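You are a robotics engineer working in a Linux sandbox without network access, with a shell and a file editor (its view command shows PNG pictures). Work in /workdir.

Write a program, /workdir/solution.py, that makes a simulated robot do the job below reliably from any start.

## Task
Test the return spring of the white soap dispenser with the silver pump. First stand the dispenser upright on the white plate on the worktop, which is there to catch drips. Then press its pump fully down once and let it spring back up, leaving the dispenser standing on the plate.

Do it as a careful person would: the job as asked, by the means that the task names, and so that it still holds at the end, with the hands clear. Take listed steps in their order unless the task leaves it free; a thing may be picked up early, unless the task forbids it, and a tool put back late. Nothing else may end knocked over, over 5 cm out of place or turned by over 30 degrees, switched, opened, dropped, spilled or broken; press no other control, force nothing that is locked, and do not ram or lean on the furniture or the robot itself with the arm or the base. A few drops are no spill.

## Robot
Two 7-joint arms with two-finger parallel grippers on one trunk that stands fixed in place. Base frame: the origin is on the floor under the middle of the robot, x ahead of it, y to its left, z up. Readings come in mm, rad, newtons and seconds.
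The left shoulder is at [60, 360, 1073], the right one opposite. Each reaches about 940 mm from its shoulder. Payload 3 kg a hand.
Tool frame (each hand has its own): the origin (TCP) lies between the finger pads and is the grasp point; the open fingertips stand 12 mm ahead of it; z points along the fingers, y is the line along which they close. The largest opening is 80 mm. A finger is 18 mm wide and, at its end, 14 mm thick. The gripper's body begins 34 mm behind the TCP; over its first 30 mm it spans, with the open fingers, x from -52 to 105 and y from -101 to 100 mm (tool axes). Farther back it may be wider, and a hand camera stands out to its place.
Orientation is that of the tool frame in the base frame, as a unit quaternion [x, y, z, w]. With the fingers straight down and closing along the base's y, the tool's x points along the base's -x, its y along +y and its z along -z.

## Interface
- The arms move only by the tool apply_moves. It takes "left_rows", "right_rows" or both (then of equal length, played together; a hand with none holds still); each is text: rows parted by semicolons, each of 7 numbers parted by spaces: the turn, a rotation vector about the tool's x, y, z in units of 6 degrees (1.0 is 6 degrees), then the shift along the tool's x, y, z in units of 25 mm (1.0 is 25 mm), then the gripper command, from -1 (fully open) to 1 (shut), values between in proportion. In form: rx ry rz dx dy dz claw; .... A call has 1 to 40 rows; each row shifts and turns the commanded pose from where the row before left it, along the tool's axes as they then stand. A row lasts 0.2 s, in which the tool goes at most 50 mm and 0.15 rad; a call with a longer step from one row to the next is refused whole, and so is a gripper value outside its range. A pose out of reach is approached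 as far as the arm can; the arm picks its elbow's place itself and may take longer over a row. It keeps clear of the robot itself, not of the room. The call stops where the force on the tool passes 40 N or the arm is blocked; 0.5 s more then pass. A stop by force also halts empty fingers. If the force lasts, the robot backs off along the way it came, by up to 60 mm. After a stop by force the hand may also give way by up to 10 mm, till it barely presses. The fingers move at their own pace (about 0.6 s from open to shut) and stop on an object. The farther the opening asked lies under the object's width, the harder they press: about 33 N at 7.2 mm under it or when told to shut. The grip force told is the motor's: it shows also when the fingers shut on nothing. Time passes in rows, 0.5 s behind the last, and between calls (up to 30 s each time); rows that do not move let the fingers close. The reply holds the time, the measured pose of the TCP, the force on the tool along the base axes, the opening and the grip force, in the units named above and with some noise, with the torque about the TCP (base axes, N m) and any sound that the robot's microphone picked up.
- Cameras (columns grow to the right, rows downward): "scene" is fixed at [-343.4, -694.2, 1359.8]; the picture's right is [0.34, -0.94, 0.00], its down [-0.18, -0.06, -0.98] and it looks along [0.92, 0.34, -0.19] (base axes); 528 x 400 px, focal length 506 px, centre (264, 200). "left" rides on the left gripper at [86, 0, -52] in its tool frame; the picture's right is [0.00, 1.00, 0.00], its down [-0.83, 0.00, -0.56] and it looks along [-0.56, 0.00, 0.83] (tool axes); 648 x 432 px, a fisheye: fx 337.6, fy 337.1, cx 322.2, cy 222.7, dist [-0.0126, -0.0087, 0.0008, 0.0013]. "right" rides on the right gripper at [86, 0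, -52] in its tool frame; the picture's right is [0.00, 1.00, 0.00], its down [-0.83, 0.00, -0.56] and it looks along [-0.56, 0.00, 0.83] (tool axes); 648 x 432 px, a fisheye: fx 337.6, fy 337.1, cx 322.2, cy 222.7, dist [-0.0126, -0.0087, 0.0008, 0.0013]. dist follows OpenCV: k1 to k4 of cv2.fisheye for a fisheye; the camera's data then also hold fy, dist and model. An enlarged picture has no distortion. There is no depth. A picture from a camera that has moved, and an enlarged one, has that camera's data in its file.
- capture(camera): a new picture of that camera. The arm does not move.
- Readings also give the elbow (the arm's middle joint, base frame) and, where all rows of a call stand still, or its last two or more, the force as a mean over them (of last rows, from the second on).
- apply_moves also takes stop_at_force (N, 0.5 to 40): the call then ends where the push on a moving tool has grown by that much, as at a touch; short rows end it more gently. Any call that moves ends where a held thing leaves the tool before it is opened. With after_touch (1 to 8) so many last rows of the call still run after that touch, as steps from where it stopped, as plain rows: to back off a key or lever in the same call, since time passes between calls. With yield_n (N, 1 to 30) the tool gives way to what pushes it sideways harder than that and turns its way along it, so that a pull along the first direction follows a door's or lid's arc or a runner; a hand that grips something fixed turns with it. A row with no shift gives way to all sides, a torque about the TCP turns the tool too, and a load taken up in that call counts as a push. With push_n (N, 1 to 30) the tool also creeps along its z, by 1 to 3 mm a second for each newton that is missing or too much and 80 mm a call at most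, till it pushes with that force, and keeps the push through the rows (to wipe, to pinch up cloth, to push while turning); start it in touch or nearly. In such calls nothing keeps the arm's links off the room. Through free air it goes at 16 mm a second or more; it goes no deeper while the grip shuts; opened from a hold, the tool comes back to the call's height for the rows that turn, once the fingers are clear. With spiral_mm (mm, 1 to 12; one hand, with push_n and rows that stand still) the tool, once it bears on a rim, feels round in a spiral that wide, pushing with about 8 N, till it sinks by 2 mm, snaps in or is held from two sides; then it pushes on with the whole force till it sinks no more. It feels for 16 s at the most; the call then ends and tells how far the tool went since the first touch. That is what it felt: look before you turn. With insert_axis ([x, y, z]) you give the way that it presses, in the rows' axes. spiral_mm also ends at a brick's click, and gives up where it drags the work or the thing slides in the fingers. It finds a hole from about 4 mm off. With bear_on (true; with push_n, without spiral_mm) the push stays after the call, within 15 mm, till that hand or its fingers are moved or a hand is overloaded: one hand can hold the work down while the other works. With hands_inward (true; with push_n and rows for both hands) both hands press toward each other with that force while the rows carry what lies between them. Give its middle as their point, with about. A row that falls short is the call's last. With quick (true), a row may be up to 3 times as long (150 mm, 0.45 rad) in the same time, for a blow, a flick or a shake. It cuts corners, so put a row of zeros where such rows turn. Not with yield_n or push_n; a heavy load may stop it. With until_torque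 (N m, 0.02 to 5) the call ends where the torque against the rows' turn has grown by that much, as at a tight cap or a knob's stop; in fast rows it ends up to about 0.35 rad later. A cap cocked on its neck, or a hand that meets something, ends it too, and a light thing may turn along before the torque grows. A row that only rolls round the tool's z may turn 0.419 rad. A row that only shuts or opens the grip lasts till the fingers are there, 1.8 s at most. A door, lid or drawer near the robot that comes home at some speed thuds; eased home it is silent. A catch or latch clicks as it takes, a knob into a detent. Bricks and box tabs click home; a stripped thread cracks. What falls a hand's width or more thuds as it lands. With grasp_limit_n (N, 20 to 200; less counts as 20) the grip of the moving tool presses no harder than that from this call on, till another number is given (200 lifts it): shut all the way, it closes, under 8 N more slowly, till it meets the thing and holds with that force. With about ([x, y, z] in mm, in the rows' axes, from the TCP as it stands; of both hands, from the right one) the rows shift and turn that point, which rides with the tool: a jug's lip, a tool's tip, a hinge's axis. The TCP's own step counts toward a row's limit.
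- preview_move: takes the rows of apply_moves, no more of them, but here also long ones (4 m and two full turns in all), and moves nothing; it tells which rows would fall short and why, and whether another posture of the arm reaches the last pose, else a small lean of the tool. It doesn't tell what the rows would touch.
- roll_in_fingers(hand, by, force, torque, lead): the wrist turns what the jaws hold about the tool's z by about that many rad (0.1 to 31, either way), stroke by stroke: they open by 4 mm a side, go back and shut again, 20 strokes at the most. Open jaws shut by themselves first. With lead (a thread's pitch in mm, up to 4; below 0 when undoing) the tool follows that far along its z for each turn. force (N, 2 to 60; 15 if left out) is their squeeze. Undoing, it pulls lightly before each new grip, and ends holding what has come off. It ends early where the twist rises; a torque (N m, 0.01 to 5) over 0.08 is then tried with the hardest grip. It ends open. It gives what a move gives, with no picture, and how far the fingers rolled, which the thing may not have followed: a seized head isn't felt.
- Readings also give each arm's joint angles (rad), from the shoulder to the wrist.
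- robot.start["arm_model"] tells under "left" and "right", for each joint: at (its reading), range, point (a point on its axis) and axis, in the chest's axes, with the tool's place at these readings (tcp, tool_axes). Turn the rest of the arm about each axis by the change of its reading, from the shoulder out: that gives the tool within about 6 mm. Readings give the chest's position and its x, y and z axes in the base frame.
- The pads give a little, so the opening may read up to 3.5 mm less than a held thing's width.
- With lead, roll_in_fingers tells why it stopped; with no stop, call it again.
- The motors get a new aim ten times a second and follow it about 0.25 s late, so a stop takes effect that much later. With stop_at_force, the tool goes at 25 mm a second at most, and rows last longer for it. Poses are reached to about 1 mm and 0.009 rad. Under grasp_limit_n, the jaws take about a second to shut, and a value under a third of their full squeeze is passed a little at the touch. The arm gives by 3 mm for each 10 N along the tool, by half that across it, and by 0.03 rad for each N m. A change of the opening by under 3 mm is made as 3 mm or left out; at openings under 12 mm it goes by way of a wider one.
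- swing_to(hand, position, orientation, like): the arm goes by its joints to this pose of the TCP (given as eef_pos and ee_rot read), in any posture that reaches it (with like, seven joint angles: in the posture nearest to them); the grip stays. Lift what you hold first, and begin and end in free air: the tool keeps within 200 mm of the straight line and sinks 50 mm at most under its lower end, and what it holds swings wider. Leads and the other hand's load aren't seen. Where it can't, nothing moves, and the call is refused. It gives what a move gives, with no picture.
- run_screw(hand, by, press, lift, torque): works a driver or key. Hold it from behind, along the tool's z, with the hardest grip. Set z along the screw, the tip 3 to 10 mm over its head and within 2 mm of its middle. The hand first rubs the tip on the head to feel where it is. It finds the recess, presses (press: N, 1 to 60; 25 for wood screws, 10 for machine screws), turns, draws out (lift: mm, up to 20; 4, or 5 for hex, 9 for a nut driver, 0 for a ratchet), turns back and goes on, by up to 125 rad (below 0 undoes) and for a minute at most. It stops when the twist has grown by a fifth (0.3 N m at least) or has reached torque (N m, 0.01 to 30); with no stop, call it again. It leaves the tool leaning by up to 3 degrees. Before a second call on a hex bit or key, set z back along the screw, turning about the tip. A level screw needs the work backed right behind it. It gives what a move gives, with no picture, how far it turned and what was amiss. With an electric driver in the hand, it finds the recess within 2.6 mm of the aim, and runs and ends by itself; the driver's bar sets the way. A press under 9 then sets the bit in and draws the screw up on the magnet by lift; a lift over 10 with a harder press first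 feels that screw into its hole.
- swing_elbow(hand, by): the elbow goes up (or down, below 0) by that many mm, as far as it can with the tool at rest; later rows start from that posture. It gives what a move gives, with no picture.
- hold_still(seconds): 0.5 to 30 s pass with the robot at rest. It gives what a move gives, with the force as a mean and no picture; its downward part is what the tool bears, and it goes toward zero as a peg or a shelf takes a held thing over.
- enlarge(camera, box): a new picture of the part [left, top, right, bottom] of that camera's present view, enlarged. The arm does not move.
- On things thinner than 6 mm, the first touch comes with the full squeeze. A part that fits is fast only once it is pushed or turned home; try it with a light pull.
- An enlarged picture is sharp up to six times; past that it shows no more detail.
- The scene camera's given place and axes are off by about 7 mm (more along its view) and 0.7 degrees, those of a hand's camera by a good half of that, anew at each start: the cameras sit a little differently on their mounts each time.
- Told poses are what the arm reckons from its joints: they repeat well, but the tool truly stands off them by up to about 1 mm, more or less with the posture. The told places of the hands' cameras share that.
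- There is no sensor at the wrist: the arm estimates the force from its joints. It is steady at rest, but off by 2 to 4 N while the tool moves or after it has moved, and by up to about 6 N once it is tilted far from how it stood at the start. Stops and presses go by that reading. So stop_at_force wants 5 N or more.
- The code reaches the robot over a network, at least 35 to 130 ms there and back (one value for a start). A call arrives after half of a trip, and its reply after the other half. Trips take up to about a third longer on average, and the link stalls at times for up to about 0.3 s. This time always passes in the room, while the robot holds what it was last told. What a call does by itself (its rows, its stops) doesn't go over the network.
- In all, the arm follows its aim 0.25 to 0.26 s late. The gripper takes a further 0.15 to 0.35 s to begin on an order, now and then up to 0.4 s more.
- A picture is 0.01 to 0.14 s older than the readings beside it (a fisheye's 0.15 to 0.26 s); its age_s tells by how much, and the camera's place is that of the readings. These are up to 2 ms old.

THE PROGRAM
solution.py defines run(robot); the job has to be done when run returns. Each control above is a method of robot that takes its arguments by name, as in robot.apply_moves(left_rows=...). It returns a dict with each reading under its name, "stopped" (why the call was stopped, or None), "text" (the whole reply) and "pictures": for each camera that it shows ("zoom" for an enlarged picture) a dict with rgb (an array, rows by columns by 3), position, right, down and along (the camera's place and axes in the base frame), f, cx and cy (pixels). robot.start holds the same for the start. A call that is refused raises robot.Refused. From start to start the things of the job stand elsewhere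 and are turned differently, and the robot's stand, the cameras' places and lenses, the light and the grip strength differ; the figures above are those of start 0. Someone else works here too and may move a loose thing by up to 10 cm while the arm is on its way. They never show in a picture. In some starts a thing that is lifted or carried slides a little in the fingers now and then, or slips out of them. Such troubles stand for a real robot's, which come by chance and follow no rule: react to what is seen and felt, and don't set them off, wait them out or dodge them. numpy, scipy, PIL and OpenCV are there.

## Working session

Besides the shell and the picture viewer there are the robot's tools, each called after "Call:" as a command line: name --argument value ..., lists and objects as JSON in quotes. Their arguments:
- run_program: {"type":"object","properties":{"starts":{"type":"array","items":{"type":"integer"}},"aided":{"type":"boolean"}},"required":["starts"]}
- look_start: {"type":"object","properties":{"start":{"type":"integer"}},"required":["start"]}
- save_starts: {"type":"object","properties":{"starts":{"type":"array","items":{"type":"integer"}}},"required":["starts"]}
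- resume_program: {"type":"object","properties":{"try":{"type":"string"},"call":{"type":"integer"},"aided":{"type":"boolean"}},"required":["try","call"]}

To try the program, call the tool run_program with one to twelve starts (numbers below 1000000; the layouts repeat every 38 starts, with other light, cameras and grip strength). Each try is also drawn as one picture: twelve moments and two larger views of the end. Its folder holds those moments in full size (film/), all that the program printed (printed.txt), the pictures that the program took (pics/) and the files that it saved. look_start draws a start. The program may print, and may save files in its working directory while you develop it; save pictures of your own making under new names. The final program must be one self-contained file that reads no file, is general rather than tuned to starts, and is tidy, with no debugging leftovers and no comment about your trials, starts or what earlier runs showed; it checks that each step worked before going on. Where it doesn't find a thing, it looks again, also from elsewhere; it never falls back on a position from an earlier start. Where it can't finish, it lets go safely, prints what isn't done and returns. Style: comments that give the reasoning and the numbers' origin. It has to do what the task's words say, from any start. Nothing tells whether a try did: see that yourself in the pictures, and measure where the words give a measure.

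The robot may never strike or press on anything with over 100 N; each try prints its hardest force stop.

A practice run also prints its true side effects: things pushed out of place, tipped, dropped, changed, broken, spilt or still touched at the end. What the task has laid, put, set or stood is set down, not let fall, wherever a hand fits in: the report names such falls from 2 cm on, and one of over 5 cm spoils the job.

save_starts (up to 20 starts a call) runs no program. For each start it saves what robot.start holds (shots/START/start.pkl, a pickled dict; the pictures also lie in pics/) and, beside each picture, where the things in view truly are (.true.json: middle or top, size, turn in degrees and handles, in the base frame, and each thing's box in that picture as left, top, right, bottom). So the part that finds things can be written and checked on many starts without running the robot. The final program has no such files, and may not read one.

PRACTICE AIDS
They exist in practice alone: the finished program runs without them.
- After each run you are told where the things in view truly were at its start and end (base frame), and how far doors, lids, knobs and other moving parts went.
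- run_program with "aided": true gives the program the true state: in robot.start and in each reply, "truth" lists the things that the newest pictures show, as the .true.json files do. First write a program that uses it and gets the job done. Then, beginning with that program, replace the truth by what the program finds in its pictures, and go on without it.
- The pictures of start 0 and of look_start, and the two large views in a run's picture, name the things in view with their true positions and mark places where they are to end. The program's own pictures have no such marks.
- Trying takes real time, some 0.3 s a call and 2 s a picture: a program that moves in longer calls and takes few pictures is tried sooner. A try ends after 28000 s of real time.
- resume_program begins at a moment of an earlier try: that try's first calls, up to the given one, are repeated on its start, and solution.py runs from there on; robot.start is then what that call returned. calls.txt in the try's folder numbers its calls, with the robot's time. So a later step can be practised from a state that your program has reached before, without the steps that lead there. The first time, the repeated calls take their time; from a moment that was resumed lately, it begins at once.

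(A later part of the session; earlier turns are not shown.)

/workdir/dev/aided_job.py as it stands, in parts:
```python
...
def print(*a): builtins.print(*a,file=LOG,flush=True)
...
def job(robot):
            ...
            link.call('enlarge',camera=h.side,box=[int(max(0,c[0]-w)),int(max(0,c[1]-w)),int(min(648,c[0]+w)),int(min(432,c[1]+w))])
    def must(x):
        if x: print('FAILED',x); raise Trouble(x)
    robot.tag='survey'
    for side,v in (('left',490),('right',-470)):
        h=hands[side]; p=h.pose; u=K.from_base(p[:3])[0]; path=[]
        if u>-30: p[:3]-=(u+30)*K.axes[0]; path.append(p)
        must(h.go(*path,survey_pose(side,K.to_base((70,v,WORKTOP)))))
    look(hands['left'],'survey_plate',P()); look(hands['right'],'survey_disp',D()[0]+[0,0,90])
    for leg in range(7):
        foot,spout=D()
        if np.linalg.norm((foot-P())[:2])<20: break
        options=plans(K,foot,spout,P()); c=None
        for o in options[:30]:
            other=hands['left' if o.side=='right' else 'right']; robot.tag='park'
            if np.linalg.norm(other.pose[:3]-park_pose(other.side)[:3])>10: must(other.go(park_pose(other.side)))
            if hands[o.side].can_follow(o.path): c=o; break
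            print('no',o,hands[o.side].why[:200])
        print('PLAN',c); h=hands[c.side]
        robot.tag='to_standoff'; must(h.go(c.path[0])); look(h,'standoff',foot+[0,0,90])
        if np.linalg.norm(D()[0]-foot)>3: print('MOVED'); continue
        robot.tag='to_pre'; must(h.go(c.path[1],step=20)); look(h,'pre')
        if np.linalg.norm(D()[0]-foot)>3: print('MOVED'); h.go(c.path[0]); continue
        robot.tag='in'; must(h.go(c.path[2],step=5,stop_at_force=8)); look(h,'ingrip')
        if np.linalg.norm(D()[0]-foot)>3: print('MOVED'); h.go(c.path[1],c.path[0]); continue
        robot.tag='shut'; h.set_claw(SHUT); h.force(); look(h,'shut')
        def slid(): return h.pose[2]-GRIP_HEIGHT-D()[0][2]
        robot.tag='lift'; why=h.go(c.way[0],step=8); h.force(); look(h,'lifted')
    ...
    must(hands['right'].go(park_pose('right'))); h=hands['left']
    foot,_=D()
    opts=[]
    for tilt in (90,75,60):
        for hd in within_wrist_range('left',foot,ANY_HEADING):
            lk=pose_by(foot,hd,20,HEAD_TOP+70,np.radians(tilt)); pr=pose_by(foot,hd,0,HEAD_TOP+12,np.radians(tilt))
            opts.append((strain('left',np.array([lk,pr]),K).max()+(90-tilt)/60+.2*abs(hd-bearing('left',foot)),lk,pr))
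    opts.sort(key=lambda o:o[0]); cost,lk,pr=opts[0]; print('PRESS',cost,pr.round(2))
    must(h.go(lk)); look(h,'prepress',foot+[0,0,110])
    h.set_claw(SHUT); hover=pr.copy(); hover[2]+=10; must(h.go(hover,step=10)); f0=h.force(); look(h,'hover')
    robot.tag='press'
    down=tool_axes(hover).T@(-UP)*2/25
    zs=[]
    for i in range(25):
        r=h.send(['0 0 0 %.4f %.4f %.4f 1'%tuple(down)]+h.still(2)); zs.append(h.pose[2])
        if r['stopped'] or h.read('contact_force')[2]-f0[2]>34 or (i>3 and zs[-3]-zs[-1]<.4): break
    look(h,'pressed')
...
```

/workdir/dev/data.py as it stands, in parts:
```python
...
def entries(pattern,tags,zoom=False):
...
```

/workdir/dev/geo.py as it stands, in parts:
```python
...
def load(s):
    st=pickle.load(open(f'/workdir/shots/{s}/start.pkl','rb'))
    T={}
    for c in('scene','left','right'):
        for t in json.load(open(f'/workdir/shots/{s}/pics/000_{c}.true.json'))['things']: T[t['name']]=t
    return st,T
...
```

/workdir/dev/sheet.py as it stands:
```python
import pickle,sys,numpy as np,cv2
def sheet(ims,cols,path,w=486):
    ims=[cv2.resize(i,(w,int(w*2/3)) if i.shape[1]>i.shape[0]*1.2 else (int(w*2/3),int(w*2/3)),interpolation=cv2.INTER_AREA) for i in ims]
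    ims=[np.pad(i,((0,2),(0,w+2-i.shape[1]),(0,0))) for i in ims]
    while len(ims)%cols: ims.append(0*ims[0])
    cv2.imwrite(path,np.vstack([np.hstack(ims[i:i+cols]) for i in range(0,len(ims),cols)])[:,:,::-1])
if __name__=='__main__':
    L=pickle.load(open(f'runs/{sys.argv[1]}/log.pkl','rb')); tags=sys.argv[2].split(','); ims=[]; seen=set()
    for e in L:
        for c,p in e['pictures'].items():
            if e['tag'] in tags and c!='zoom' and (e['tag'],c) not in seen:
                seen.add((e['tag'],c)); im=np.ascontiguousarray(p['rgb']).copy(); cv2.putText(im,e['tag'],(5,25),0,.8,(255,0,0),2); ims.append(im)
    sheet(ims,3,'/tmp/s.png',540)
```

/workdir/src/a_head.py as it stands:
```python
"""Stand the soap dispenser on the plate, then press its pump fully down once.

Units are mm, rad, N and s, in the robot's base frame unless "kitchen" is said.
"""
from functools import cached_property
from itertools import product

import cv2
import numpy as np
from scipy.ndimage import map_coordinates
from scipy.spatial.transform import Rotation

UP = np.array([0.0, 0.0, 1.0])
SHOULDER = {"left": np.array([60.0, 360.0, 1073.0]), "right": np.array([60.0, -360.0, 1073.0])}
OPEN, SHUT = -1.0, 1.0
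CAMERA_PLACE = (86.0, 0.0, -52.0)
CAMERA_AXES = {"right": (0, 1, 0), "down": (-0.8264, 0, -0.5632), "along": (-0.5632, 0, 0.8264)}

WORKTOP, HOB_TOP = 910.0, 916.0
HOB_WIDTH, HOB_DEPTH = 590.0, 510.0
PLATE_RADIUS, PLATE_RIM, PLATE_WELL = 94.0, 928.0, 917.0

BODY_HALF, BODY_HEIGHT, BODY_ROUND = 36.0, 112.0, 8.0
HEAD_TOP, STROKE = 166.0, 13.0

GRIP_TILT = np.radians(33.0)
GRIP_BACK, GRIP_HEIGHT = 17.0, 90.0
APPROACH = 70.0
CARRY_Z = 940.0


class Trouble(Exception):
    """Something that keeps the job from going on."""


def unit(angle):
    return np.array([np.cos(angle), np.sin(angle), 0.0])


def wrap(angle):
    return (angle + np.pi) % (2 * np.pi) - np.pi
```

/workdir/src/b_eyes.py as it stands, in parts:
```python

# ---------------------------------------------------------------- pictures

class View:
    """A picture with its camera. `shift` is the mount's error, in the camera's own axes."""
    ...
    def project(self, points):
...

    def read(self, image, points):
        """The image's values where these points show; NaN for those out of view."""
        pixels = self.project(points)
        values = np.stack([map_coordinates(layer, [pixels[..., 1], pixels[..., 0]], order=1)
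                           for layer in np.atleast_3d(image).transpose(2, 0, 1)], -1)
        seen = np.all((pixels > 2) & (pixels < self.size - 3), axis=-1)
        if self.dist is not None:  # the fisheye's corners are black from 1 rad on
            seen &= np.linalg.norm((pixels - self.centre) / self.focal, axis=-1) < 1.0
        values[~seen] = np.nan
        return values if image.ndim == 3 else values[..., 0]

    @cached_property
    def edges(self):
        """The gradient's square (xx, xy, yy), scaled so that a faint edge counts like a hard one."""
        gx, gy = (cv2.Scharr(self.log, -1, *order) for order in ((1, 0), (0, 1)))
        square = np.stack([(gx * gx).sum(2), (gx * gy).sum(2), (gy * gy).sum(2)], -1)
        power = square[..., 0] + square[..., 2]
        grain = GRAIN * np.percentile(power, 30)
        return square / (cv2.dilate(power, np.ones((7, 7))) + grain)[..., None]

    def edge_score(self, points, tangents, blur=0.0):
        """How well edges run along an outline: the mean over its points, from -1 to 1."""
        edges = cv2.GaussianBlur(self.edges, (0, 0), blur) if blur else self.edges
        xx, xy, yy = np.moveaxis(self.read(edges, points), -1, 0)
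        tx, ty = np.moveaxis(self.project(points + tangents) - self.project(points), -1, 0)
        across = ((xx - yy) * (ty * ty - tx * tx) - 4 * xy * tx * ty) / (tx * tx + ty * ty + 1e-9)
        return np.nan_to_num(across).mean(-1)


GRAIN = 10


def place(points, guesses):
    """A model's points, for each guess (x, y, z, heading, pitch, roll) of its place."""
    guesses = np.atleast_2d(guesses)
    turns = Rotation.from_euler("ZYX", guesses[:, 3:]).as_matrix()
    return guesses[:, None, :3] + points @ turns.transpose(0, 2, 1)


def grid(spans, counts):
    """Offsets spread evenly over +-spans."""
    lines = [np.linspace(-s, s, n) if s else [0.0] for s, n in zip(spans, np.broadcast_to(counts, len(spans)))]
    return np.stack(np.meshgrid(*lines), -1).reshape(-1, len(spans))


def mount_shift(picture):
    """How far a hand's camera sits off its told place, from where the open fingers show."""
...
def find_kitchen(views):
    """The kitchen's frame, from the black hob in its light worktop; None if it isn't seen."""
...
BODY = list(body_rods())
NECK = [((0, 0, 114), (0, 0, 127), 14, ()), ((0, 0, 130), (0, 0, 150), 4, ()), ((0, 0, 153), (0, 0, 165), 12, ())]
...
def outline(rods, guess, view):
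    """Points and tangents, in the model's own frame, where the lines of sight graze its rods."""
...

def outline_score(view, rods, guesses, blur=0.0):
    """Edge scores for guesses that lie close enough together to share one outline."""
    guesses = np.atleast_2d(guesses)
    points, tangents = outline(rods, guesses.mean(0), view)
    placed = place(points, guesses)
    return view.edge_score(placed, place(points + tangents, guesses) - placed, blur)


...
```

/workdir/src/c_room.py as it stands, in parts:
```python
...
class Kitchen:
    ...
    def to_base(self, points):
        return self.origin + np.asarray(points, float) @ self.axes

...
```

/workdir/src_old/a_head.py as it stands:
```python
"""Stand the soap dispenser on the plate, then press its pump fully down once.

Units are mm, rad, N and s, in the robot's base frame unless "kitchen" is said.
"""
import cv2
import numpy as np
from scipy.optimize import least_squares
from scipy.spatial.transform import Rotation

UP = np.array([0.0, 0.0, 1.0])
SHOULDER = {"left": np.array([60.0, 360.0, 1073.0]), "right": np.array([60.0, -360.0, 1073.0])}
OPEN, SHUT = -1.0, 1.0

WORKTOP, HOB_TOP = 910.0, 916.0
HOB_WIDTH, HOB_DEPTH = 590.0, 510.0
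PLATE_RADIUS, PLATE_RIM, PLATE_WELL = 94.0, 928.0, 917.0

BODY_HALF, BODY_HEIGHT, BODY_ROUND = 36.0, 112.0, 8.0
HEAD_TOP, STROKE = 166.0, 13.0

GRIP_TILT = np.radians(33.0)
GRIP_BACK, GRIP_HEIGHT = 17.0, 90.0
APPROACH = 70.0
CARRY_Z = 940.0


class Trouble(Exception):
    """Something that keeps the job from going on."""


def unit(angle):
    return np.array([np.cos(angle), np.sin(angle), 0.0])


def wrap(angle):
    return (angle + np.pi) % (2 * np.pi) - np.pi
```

View /tmp/s.png

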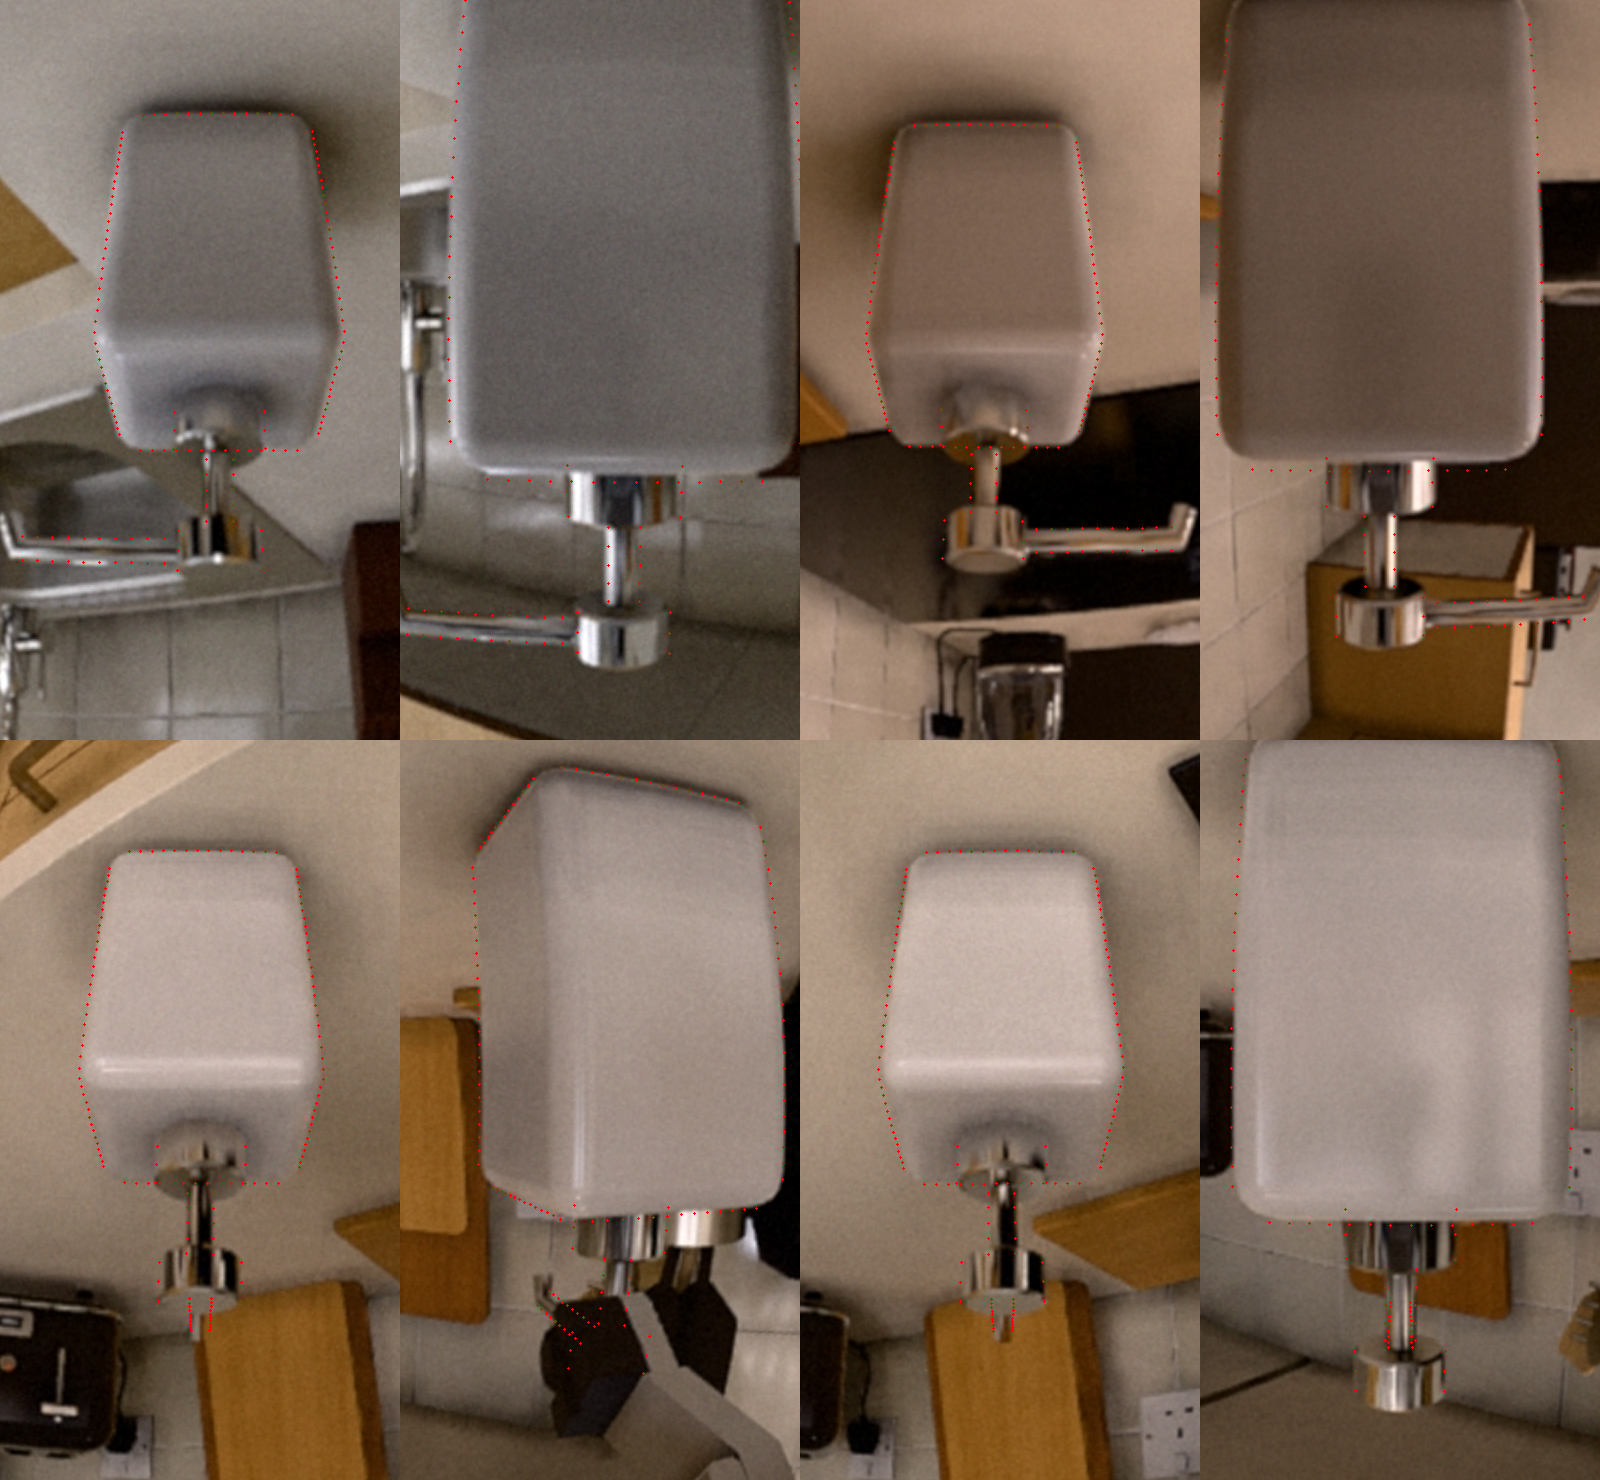

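```bash
cd /workdir; sed -i 's/BODY_HALF, BODY_HEIGHT, BODY_ROUND = 36.0, 112.0, 8.0/BODY_HALF, BODY_HEIGHT, BODY_ROUND = 36.0, 110.5, 8.0/' src/a_head.py
sed -i 's/^NECK = .*/NECK = [((0, 0, 112), (0, 0, 126), 13, ()), ((0, 0, 129), (0, 0, 151), 3.4, ()), ((0, 0, 153), (0, 0, 165), 11, ())]/; s/^SPOUT = .*/SPOUT = [((14, 0, 159), (58, 0, 158), 3, ())]/' src/b_eyes.py
cat > /tmp/t.py <<'EOF'
exec(open('/workdir/dev/data.py').read())
E=[e for e in entries('00[67]*',('survey_disp','standoff','pre','after','prepress','out')) if e['tilt']<2]
pickle.dump([{k:v for k,v in e.items() if k in('tag','name','D','P','pictures','side')}|{'pos':e['view'].position} for e in E],open('/tmp/E.pkl','wb'))
def mk(v,sig,band,win,grain,mode):
    L=np.log(v.rgb+10); a=cv2.GaussianBlur(L,(0,0),sig)
    if band: a=a-cv2.GaussianBlur(L,(0,0),band)*.8
    gx,gy=(cv2.Scharr(a,-1,*o) for o in((1,0),(0,1)))
    sq=np.stack([(gx*gx).sum(2),(gx*gy).sum(2),(gy*gy).sum(2)],-1); p=sq[...,0]+sq[...,2]
    g=grain*np.percentile(p,30)
    if mode=='max': return sq/(cv2.dilate(p,np.ones((win,win)))+g)[...,None]
    if mode=='geo': return sq/np.sqrt((p+g)*(cv2.dilate(p,np.ones((win,win)))+g))[...,None]
G=grid((6,4,0,0,0,0),(13,13,1,1,1,1))
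for par in [(1,0,7,10,'max'),(1,0,15,10,'max'),(1,0,15,30,'max'),(1,0,15,10,'geo'),(1,0,31,10,'geo'),(1,0,15,30,'geo'),(1,3,7,10,'max'),(1,3,15,10,'geo'),(1.5,4,15,10,'geo')]:
    res={}
    for e in E:
        v=e['view']; v.__dict__['edges']=mk(v,*par); h=np.arctan2(*v.axes[0][1::-1])-np.pi/2
        G2=G.copy(); G2[:,:3]=G[:,:1]*unit(h)+G[:,1:2]*unit(h+np.pi/2); best=(-9,)
        for dy in range(-10,11,1):
            s=outline_score(v,BODY+NECK,e['D']+G2+(0,0,0,np.radians(dy),0,0)); i=s.argmax()
            if s[i]>best[0]: best=(s[i],G[i,0],G[i,1],dy)
        res.setdefault(e['tag'].replace('after','standoff').replace('out','pre'),[]).append(best)
    print(par)
    for k,r in res.items(): r=np.array(r); print('   ',k.ljust(12),'score min %.2f'%r[:,0].min(),'mean',r.mean(0)[1:],'std',r.std(0)[1:],'max',np.abs(r).max(0)[1:])
EOF
python /tmp/t.py
```

```text
(1, 0, 7, 10, 'max')
    survey_disp  score min 0.44 mean [-2.6 -1.4 -0.7] std [1.43 1.47 0.64] max [5. 4. 2.]
    standoff     score min 0.33 mean [-1.86 -0.36  0.09] std [1.74 1.25 0.79] max [5.   2.67 1.  ]
    pre          score min 0.36 mean [ 1.29 -0.25  0.71] std [2.15 1.49 3.14] max [ 6.  4. 10.]
    prepress     score min 0.45 mean [-1.8   0.13 -0.4 ] std [1.72 0.78 1.02] max [4.   1.33 2.  ]
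(1, 0, 15, 10, 'max')
    survey_disp  score min 0.34 mean [-2.6  -1.47 -0.7 ] std [1.43 1.48 0.64] max [5. 4. 2.]
    standoff     score min 0.29 mean [-1.82 -0.33  0.14] std [1.8  1.18 0.76] max [5.   2.67 1.  ]
    pre          score min 0.28 mean [-0.58 -0.44 -0.21] std [1.5  1.69 3.7 ] max [4. 4. 9.]
    prepress     score min 0.38 mean [-1.8   0.27 -0.2 ] std [1.72 0.68 0.75] max [4.   1.33 1.  ]
(1, 0, 15, 30, 'max')
    survey_disp  score min 0.30 mean [-2.6  -1.47 -0.7 ] std [1.43 1.48 0.64] max [5. 4. 2.]
    standoff     score min 0.26 mean [-1.82 -0.33  0.14] std [1.8  1.18 0.76] max [5.   2.67 1.  ]
    pre          score min 0.26 mean [-0.58 -0.44 -0.21] std [1.5  1.69 3.7 ] max [4. 4. 9.]
    prepress     score min 0.36 mean [-1.8   0.27 -0.2 ] std [1.72 0.68 0.75] max [4.   1.33 1.  ]
(1, 0, 15, 10, 'geo')
    survey_disp  score min 0.45 mean [-2.6 -1.4 -0.6] std [1.43 1.47 0.8 ] max [5. 4. 2.]
    standoff     score min 0.38 mean [-1.82 -0.3   0.05] std [1.8  1.18 0.71] max [5.   2.67 1.  ]
    pre          score min 0.38 mean [ 0.29 -0.5  -0.42] std [1.79 1.66 2.33] max [6. 4. 5.]
    prepress     score min 0.47 mean [-1.8   0.27 -0.2 ] std [1.72 0.68 0.75] max [4.   1.33 1.  ]
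(1, 0, 31, 10, 'geo')
    survey_disp  score min 0.36 mean [-2.5  -1.47 -0.5 ] std [1.5  1.39 0.5 ] max [5. 4. 1.]
    standoff     score min 0.34 mean [-1.82 -0.33  0.05] std [1.8  1.18 0.71] max [5.   2.67 1.  ]
    pre          score min 0.33 mean [ 0.21 -0.5  -0.5 ] std [1.63 1.69 2.4 ] max [6. 4. 5.]
    prepress     score min 0.39 mean [-1.8   0.27 -0.4 ] std [1.72 0.68 0.8 ] max [4.   1.33 1.  ]
(1, 0, 15, 30, 'geo')
    survey_disp  score min 0.39 mean [-2.6 -1.4 -0.6] std [1.43 1.47 0.8 ] max [5. 4. 2.]
    standoff     score min 0.32 mean [-1.82 -0.3   0.14] std [1.8  1.18 0.69] max [5.   2.67 1.  ]
    pre          score min 0.34 mean [ 0.21 -0.5  -0.42] std [1.76 1.66 2.33] max [6. 4. 5.]
    prepress     score min 0.43 mean [-1.8   0.27 -0.2 ] std [1.72 0.68 0.75] max [4.   1.33 1.  ]
(1, 3, 7, 10, 'max')
    survey_disp  score min 0.39 mean [-2.9  -1.53 -0.7 ] std [1.64 1.37 0.78] max [6. 4. 2.]
    standoff     score min 0.31 mean [-1.91 -0.3   0.32] std [1.76 1.27 0.82] max [5.   2.67 2.  ]
    pre          score min 0.31 mean [ 0.58 -0.44  0.25] std [1.89 1.51 3.85] max [ 5.    3.33 10.  ]
    prepress     score min 0.43 mean [-1.8   0.13 -0.2 ] std [1.72 0.78 0.98] max [4.   1.33 2.  ]
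(1, 3, 15, 10, 'geo')
    survey_disp  score min 0.40 mean [-2.7  -1.47 -0.7 ] std [1.62 1.48 0.64] max [6. 4. 2.]
    standoff     score min 0.35 mean [-1.86 -0.27  0.27] std [1.74 1.23 0.81] max [5.   2.67 2.  ]
    pre          score min 0.33 mean [-0.12 -0.42  0.  ] std [1.24 1.77 3.29] max [ 4.  4. 10.]
    prepress     score min 0.46 mean [-1.8   0.13 -0.4 ] std [1.72 0.78 1.02] max [4.   1.33 2.  ]
(1.5, 4, 15, 10, 'geo')
    survey_disp  score min 0.43 mean [-2.6  -1.33 -0.7 ] std [1.43 1.46 0.9 ] max [5. 4. 2.]
    standoff     score min 0.40 mean [-1.77 -0.27  0.23] std [1.78 1.23 0.73] max [5.   2.67 1.  ]
    pre          score min 0.37 mean [ 0.25 -0.39  0.17] std [1.64 1.6  3.  ] max [6. 4. 8.]
    prepress     score min 0.48 mean [-1.6   0.27 -0.2 ] std [1.5  0.68 0.75] max [3.   1.33 1.  ]
```

```bash
cd /workdir; python - <<'EOF'
s=open('src/b_eyes.py').read()
a=s.index('    def read(self, image, points):'); b=s.index('def place(points')
s=s[:a]+'''    def read(self, image, points):
        """The image's values where these points (rows by columns by 3) show; NaN out of view."""
        pixels = self.project(points)
        values = cv2.remap(image, pixels.clip(-1e4, 1e4).astype(np.float32), None, cv2.INTER_LINEAR)
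        seen = np.all((pixels > 2) & (pixels < self.size - 3), axis=-1)
        if self.dist is not None:  # the fisheye's corners are black from 1 rad on
            seen &= np.linalg.norm((pixels - self.centre) / self.focal, axis=-1) < 1.0
        values[~seen] = np.nan
        return values

    @cached_property
    def edges(self):
        """The gradient's square (xx, xy, yy), scaled so that a faint edge counts like a hard one."""
        gx, gy = (cv2.Scharr(self.log, -1, *order) for order in ((1, 0), (0, 1)))
        square = np.stack([(gx * gx).sum(2), (gx * gy).sum(2), (gy * gy).sum(2)], -1)
        power = square[..., 0] + square[..., 2]
        power += 10 * np.percentile(power, 30)
        return square / np.sqrt(power * cv2.dilate(power, np.ones((21, 21))))[..., None]

    def edge_score(self, points, tangents):
        """How well edges run along each outline: the mean over its points, from -1 to 1."""
        xx, xy, yy = np.moveaxis(self.read(self.edges, points), -1, 0)
        tx, ty = np.moveaxis(self.project(points + tangents) - self.project(points), -1, 0)
        across = ((xx - yy) * (ty * ty - tx * tx) - 4 * xy * tx * ty) / (tx * tx + ty * ty + 1e-9)
        return np.nan_to_num(across).mean(-1)

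    def whiteness(self, kitchen):
        """1 where the picture is white, 0 on the beige worktop and on dark things."""
        tint = cv2.GaussianBlur(self.log[..., 2] - self.log[..., 0], (0, 0), 1.5)
        bare = kitchen.to_base([[(u, v * side, WORKTOP) for u in range(-80, 280, 15)
                                 for v in range(310, 650, 15) for side in (1, -1)]])
        beige, light = (np.nanmedian(self.read(image, bare)) for image in (tint, self.grey))
        return np.clip((tint - beige) / 0.08, 0, 1).astype(np.float32) * (self.grey > light - 0.6)


'''+s[b:]
a=s.index('def outline_score(')
s=s[:a]+'''def outline_score(view, rods, guesses):
    """Edge scores for guesses that lie close enough together to share one outline."""
    guesses = np.atleast_2d(guesses)
    points, tangents = outline(rods, guesses.mean(0), view)
    placed = place(points, guesses)
    return view.edge_score(placed, place(points + tangents, guesses) - placed)


def best_outline(view, rods, batches):
    """The best guess in several batches of them, and its edge score."""
    scores = [outline_score(view, rods, batch) for batch in batches]
    best = np.argmax(np.concatenate(scores))
    return np.concatenate(batches)[best], np.concatenate(scores)[best]


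def fit_standing(view, guess, reach, turn):
    """The upright dispenser's place within `reach` mm and `turn` rad of a guess, and its edge score."""
    for reach, turn, step in ((reach, turn, 1.6), (1.5, min(turn, 0.04), 0.5)):
        shifts = grid((reach, reach, 0, 0, 0, 0), int(2 * reach / step) + 1)
        turns = grid((0, 0, 0, turn, 0, 0), int(2 * turn * BODY_HALF / step) + 1)
        guess, score = best_outline(view, BODY + NECK, [guess + t + shifts for t in turns])
    return guess, score


def ring(radius, height, count=24):
    angles = np.linspace(0, 2 * np.pi, count, endpoint=False)
    return np.stack([radius * np.cos(angles), radius * np.sin(angles), np.full(count, height)], -1)


def white_spots(view, kitchen, inner, outer, count):
    """The worktop's places where the `inner` points are white and the `outer` ones least so."""
    white = view.whiteness(kitchen)
    spots = kitchen.to_base(grid((210, 780, 0), (43, 157, 1)) + (120, -120, WORKTOP))
    scores = (np.nan_to_num(view.read(white, spots[:, None] + inner)).mean(1)
              - 0.7 * np.nan_to_num(view.read(white, spots[:, None] + outer), nan=0.5).mean(1))
    for _ in range(count):
        best = np.argmax(scores)
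        if not scores[best] > 0.25:
            return
        yield spots[best], scores[best]
        scores[np.linalg.norm(spots - spots[best], axis=1) < 40] = 0


def spout_scores(view, guess):
    """For each of the four faces, how plainly a shiny rod stands out over it."""
    rod = np.linspace((22, 0, 159), (56, 0, 158), 12)
    scores = []
    for quarter in range(4):
        points = place(rod, guess + (0, 0, 0, quarter * np.pi / 2, 0, 0))[0]
        across = np.cross(points[-1] - points[0], points[0] - view.position)
        profile = view.read(view.grey, points + np.arange(-8, 9)[:, None, None] * across / np.linalg.norm(across))
        best = 0
        for middle in range(5, 12):
            flanks = profile[[middle - 5, middle + 5]]
            core = profile[middle - 3:middle + 4]
            out = np.maximum(core.max(0) - flanks.max(0), 0) + np.maximum(flanks.min(0) - core.min(0), 0)
            best = max(best, np.percentile(np.nan_to_num(out), 20))
        scores.append(best)
    return np.array(scores)


def fit_plate(view, guess, reach):
    """The plate's middle within `reach` of a guess, and its edge score."""
    for reach, step in ((reach, 2.5), (2.5, 0.7)):
        middles = guess + grid((reach, reach, 0), int(2 * reach / step) + 1)
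        scores = np.array([view.edge_score(middles[:, None] + ring(r, PLATE_RIM - guess[2], 72), np.cross(UP, ring(1, 0, 72)))
                           for r in PLATE_RADIUS + np.array([-2.5, 0, 2.5])]).mean(0)
        guess = middles[np.argmax(scores)]
    return guess, scores.max()
'''
s=s.replace("from scipy.ndimage import map_coordinates\n","")
open('src/b_eyes.py','w').write(s)
s=open('src/a_head.py').read().replace("from scipy.ndimage import map_coordinates\n",""); open('src/a_head.py','w').write(s)
EOF
cat >> dev/data.py <<'EOF'
def starts(rng=range(28)):
    sys.path.insert(0,'/workdir/dev'); from geo import load
    for s in rng:
        st,T=load(s); V={c:View(st['pictures'][c],mount_shift(st['pictures'][c])) for c in SHOULDER}; K=find_kitchen(list(V.values()))
        t=T.get('soap dispenser'); p=T.get('side plate')
        for c,v in V.items():
            yield dict(name=f'shot{s}',tag='start_'+c,side=c,view=v,K=K,st=st,tilt=0,D=np.array([*t['centre'][:2],t['centre'][2]-64,np.radians(t['yaw']-90),0,0]),P=np.array(p['centre'][:2]))
def vis(v,pts): return np.isfinite(v.read(v.grey,np.asarray(pts,float)[None])).mean()
EOF
cat > /tmp/t.py <<'EOF'
exec(open('/workdir/dev/data.py').read())
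import itertools
inner=np.vstack([ring(24,110,12),ring(10,60,4)]); outer=ring(85,80)
for e in itertools.chain(entries('00[67]*',('survey_disp',)),starts()):
    v=e['view']
    if vis(v,e['D'][:3]+np.vstack([ring(50,0),ring(50,160)]))<1: continue
    t=time.time(); out=[]
    for spot,w in white_spots(v,e['K'],inner,outer,3):
        b,s=fit_standing(v,np.r_[spot,0,0,0],20,np.pi/4); out.append((s,w,np.linalg.norm((spot-e['D'][:3])[:2]),b))
    if not out: print(e['name'],'none'); continue
    s,w,d,b=max(out,key=lambda o:o[0]); dy=(b[3]-e['D'][3]+np.pi/4)%(np.pi/2)-np.pi/4; b=b.copy(); b[3]=e['D'][3]+dy
    print(e['name'],e['side'][0],'dist %d'%np.linalg.norm(v.position-e['D'][:3]),'err',(b-e['D'])[:2].round(),'%.0f'%np.degrees(dy),'|',' '.join('%.2f/%.2f/%d'%o[:3] for o in out),'| spout',spout_scores(v,b),'%.1fs'%(time.time()-t))
EOF
python /tmp/t.py
```

```text
006_start1 r dist 495 err [-6.  0.] -1 | 0.23/0.89/44 0.47/0.73/5 0.20/0.72/424 | spout [0.1  0.   0.01 0.09] 2.1s
006_start2 r dist 449 err [-6. -6.] -10 | 0.26/0.82/26 0.11/0.79/467 0.14/0.78/541 | spout [0.   0.   0.   0.01] 2.2s
007_start0 r dist 487 err [-2.  1.] -2 | 0.47/0.87/21 0.21/0.82/341 0.20/0.74/379 | spout [0.09 0.   0.   0.  ] 2.3s
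007_start1 r dist 494 err [-6. -0.] -0 | 0.20/0.90/47 0.46/0.73/5 0.20/0.64/424 | spout [0.09 0.   0.01 0.03] 2.2s
007_start13 r dist 464 err [  58. -525.] -45 | 0.16/0.98/46 0.18/0.81/525 0.14/0.77/554 | spout [0.   0.01 0.   0.  ] 2.1s
007_start18 r dist 465 err [-54.  12.] 18 | 0.20/0.83/367 0.22/0.81/48 0.20/0.60/277 | spout [0.01 0.   0.   0.  ] 2.1s
007_start21 r dist 504 err [-23.   7.] 1 | 0.25/0.91/43 0.18/0.84/366 0.15/0.80/416 | spout [0.19 0.   0.   0.01] 2.1s
007_start22 r dist 524 err [-19.  -2.] -3 | 0.29/0.95/40 0.20/0.85/80 0.27/0.79/534 | spout [0.   0.01 0.   0.  ] 2.1s
007_start5 r dist 451 err [-36. -21.] 34 | 0.22/0.90/48 0.09/0.79/468 0.17/0.77/403 | spout [0.02 0.   0.   0.  ] 2.2s
007_start9 r dist 502 err [-3. -1.] 1 | 0.48/0.96/31 0.13/0.78/72 0.20/0.77/458 | spout [0.27 0.   0.   0.01] 2.2s
shot0 r dist 723 err [106. -89.] -22 | 0.14/0.91/83 0.22/0.86/36 0.24/0.83/144 | spout [0. 0. 0. 0.] 2.3s
shot1 r dist 556 err [-5. -4.] -0 | 0.17/0.85/44 0.43/0.75/5 0.11/0.41/47 | spout [0.14 0.   0.03 0.  ] 2.2s
shot2 l dist 765 err [-25.  20.] -9 | 0.25/0.82/55 0.25/0.79/210 0.12/0.76/947 | spout [0.04 0.   0.   0.  ] 2.1s
shot2 r dist 577 err [-4. -3.] 3 | 0.35/0.87/26 0.15/0.80/68 0.17/0.66/498 | spout [0.4  0.   0.04 0.  ] 2.4s
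shot3 l dist 790 err [-58.  18.] 2 | 0.26/0.90/78 0.22/0.85/837 0.22/0.83/143 | spout [0. 0. 0. 0.] 2.2s
shot3 r dist 594 err [157. 272.] 32 | 0.23/0.89/33 0.24/0.86/319 0.13/0.82/82 | spout [0. 0. 0. 0.] 2.2s
shot4 l dist 1023 err [-63.  33.] -42 | 0.15/0.88/93 0.16/0.80/53 0.10/0.73/959 | spout [0 0 0 0] 2.5s
shot4 r dist 750 err [103.  -0.] -21 | 0.19/0.84/81 0.19/0.79/124 0.10/0.77/163 | spout [0. 0. 0. 0.] 2.5s
shot5 l dist 834 err [113.  -4.] -42 | 0.21/0.79/56 0.21/0.75/151 0.23/0.74/129 | spout [0.01 0.   0.   0.  ] 2.5s
shot5 r dist 709 err [ 56. 444.] 15 | 0.16/0.76/76 0.22/0.68/34 0.27/0.61/442 | spout [0.   0.   0.01 0.  ] 2.5s
shot6 r dist 615 err [-10.   9.] -23 | 0.28/0.82/35 0.15/0.74/70 0.19/0.66/48 | spout [0.01 0.   0.01 0.  ] 2.4s
shot7 l dist 897 err [ 186. 1034.] -1 | 0.20/0.88/84 0.27/0.88/1043 0.22/0.84/282 | spout [0 0 0 0] 2.3s
shot7 r dist 659 err [  17. -126.] 28 | 0.18/0.82/113 0.09/0.80/841 0.10/0.76/159 | spout [0. 0. 0. 0.] 2.5s
shot8 l dist 834 err [-9. 13.] 5 | 0.19/0.90/89 0.35/0.81/39 0.10/0.71/131 | spout [0.08 0.   0.22 0.01] 2.5s
shot8 r dist 713 err [2. 3.] 0 | 0.43/0.94/31 0.16/0.88/74 0.06/0.73/759 | spout [0. 0. 0. 0.] 2.6s
shot9 l dist 750 err [ 34. -84.] -33 | 0.19/0.84/78 0.17/0.80/118 0.18/0.76/43 | spout [0.01 0.   0.01 0.  ] 2.5s
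shot9 r dist 743 err [-1. -2.] 1 | 0.18/0.88/58 0.42/0.83/16 0.12/0.82/101 | spout [0.1  0.   0.11 0.  ] 2.4s
shot10 l dist 858 err [  4. -31.] 20 | 0.24/0.85/36 0.20/0.84/116 0.18/0.84/79 | spout [0. 0. 0. 0.] 2.4s
shot10 r dist 760 err [-24.  -6.] -7 | 0.15/0.89/91 0.21/0.88/46 0.18/0.64/286 | spout [0. 0. 0. 0.] 2.4s
shot11 l dist 838 err [ 113. -135.] -10 | 0.21/0.86/95 0.22/0.76/179 0.17/0.72/230 | spout [0. 0. 0. 0.] 2.3s
shot11 r dist 673 err [101. 397.] -3 | 0.12/0.77/85 0.22/0.75/44 0.30/0.72/395 | spout [0. 0. 0. 0.] 2.4s
shot12 l dist 810 err [  -1. -163.] -23 | 0.17/0.81/858 0.22/0.78/144 0.10/0.75/818 | spout [0. 0. 0. 0.] 2.3s
shot12 r dist 762 err [9. 2.] 1 | 0.25/0.88/49 0.16/0.81/92 0.45/0.73/2 | spout [0.27 0.   0.06 0.  ] 2.2s
shot13 r dist 507 err [-3. -1.] 1 | 0.28/0.91/41 0.41/0.43/9 0.04/0.37/449 | spout [0.18 0.01 0.   0.01] 2.3s
shot14 l dist 878 err [-11.  13.] 6 | 0.18/0.90/88 0.32/0.81/44 0.23/0.76/959 | spout [0.04 0.   0.   0.  ] 2.3s
shot14 r dist 616 err [ 101. -142.] -33 | 0.17/0.94/60 0.21/0.87/175 0.18/0.81/221 | spout [0. 0. 0. 0.] 2.3s
shot15 r dist 681 err [ 90. -78.] 43 | 0.20/0.87/116 0.09/0.80/844 0.10/0.80/881 | spout [0. 0. 0. 0.] 2.3s
shot16 r dist 459 err [-2. -2.] -1 | 0.24/0.92/32 0.23/0.71/432 0.45/0.63/10 | spout [0.33 0.   0.   0.  ] 2.4s
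shot17 l dist 930 err [  63. 1024.] 16 | 0.23/0.86/1010 0.14/0.85/87 0.18/0.82/175 | spout [0. 0. 0. 0.] 2.3s
shot17 r dist 726 err [  21. -246.] 40 | 0.20/0.89/46 0.22/0.87/236 0.09/0.87/87 | spout [0. 0. 0. 0.] 2.2s
shot18 r dist 622 err [142. -86.] -6 | 0.32/0.85/177 0.06/0.84/892 0.23/0.81/38 | spout [0. 0. 0. 0.] 2.2s
shot19 l dist 911 err [-29.  30.] 19 | 0.17/0.88/111 0.24/0.81/62 0.13/0.76/830 | spout [0. 0. 0. 0.] 2.4s
shot19 r dist 656 err [-9. -1.] -0 | 0.31/0.95/31 0.20/0.81/72 0.06/0.74/773 | spout [0.07 0.05 0.   0.  ] 2.3s
shot20 l dist 769 err [-574.  562.] -32 | 0.23/0.85/801 0.21/0.81/43 0.19/0.77/33 | spout [0. 0. 0. 0.] 2.4s
shot20 r dist 679 err [-13.  -7.] 10 | 0.30/0.93/34 0.16/0.87/79 0.21/0.84/253 | spout [0.19 0.01 0.06 0.  ] 2.3s
shot21 l dist 873 err [164. 247.] 29 | 0.14/0.88/95 0.24/0.87/275 0.23/0.87/997 | spout [0. 0. 0. 0.] 2.2s
shot21 r dist 664 err [-19.   9.] -29 | 0.24/0.92/43 0.20/0.83/203 0.17/0.79/83 | spout [0.02 0.   0.   0.  ] 2.2s
shot22 r dist 560 err [-3. -2.] -1 | 0.33/0.98/30 0.53/0.67/10 0.23/0.49/70 | spout [0.15 0.02 0.   0.  ] 2.2s
shot23 l dist 901 err [-13.  12.] 4 | 0.20/0.89/80 0.37/0.76/38 0.13/0.76/841 | spout [0.08 0.   0.   0.  ] 2.2s
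shot23 r dist 705 err [ 102. -157.] 23 | 0.16/0.93/68 0.22/0.86/182 0.18/0.80/252 | spout [0. 0. 0. 0.] 2.2s
shot24 r dist 488 err [ 311. -308.] -4 | 0.21/0.86/44 0.22/0.79/439 0.06/0.78/684 | spout [0. 0. 0. 0.] 2.1s
shot25 r dist 599 err [-15.   8.] 24 | 0.17/0.85/247 0.25/0.83/36 0.17/0.79/57 | spout [0.01 0.   0.   0.  ] 2.1s
shot26 r dist 497 err [-3. -1.] 1 | 0.16/0.83/53 0.46/0.74/1 0.03/0.61/693 | spout [0.24 0.   0.   0.  ] 2.1s
shot27 l dist 770 err [-24.   3.] -16 | 0.16/0.91/83 0.20/0.86/41 0.14/0.82/755 | spout [0.06 0.   0.   0.  ] 2.1s
shot27 r dist 542 err [-12.   2.] 4 | 0.28/0.95/36 0.18/0.83/327 0.03/0.78/686 | spout [0.01 0.01 0.   0.02] 2.2s
```

```bash
cd /workdir; cat > /tmp/t.py <<'EOF'
exec(open('/workdir/dev/data.py').read())
from sheet import sheet
ims=[]
for e in entries('00[67]*',('survey_disp',)):
    if e['name'] in('007_start1','007_start0','007_start9','006_start1'): continue
    v=e['view']; w=v.whiteness(e['K']); ims+=[v.rgb.astype(np.uint8),np.repeat((w*255).astype(np.uint8)[...,None],3,2)]
sheet(ims,4,'/tmp/s.png',420)
EOF
PYTHONPATH=dev python /tmp/t.py
```

```text
Traceback (most recent call last):
  File "/tmp/t.py", line 1, in <module>
    exec(open('/workdir/dev/data.py').read())
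    ~~~~^^^^^^^^^^^^^^^^^^^^^^^^^^^^^^^^^^^^^
  File "<string>", line 2, in <module>
  File "<string>", line 8, in <module>
ModuleNotFoundError: No module named 'cv2'
```

View /tmp/s.png

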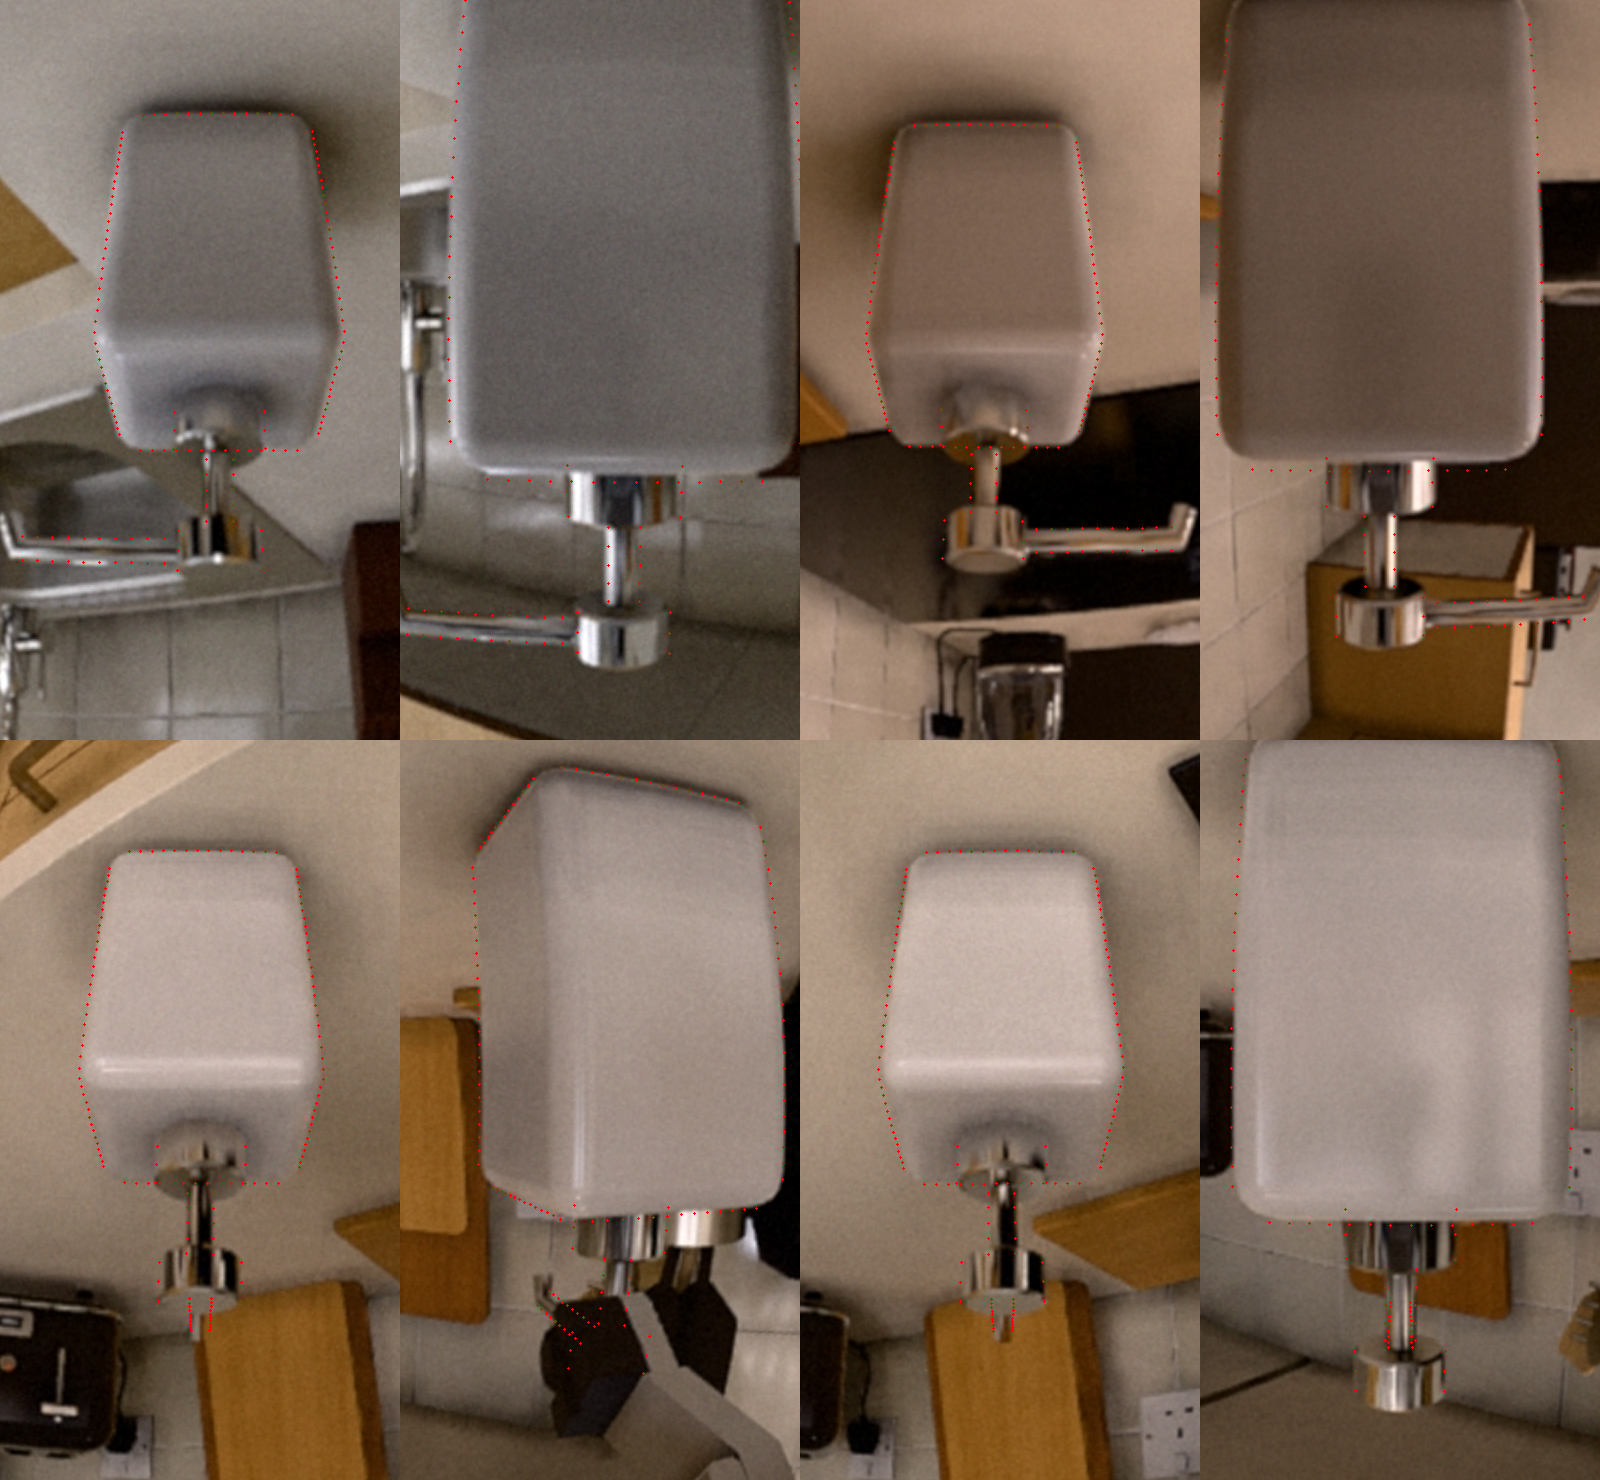

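```bash
cd /workdir; sed -i '1a sys.path.insert(0,"/workdir/dev")' dev/data.py; python /tmp/t.py && echo ok
```

```text
ok
```

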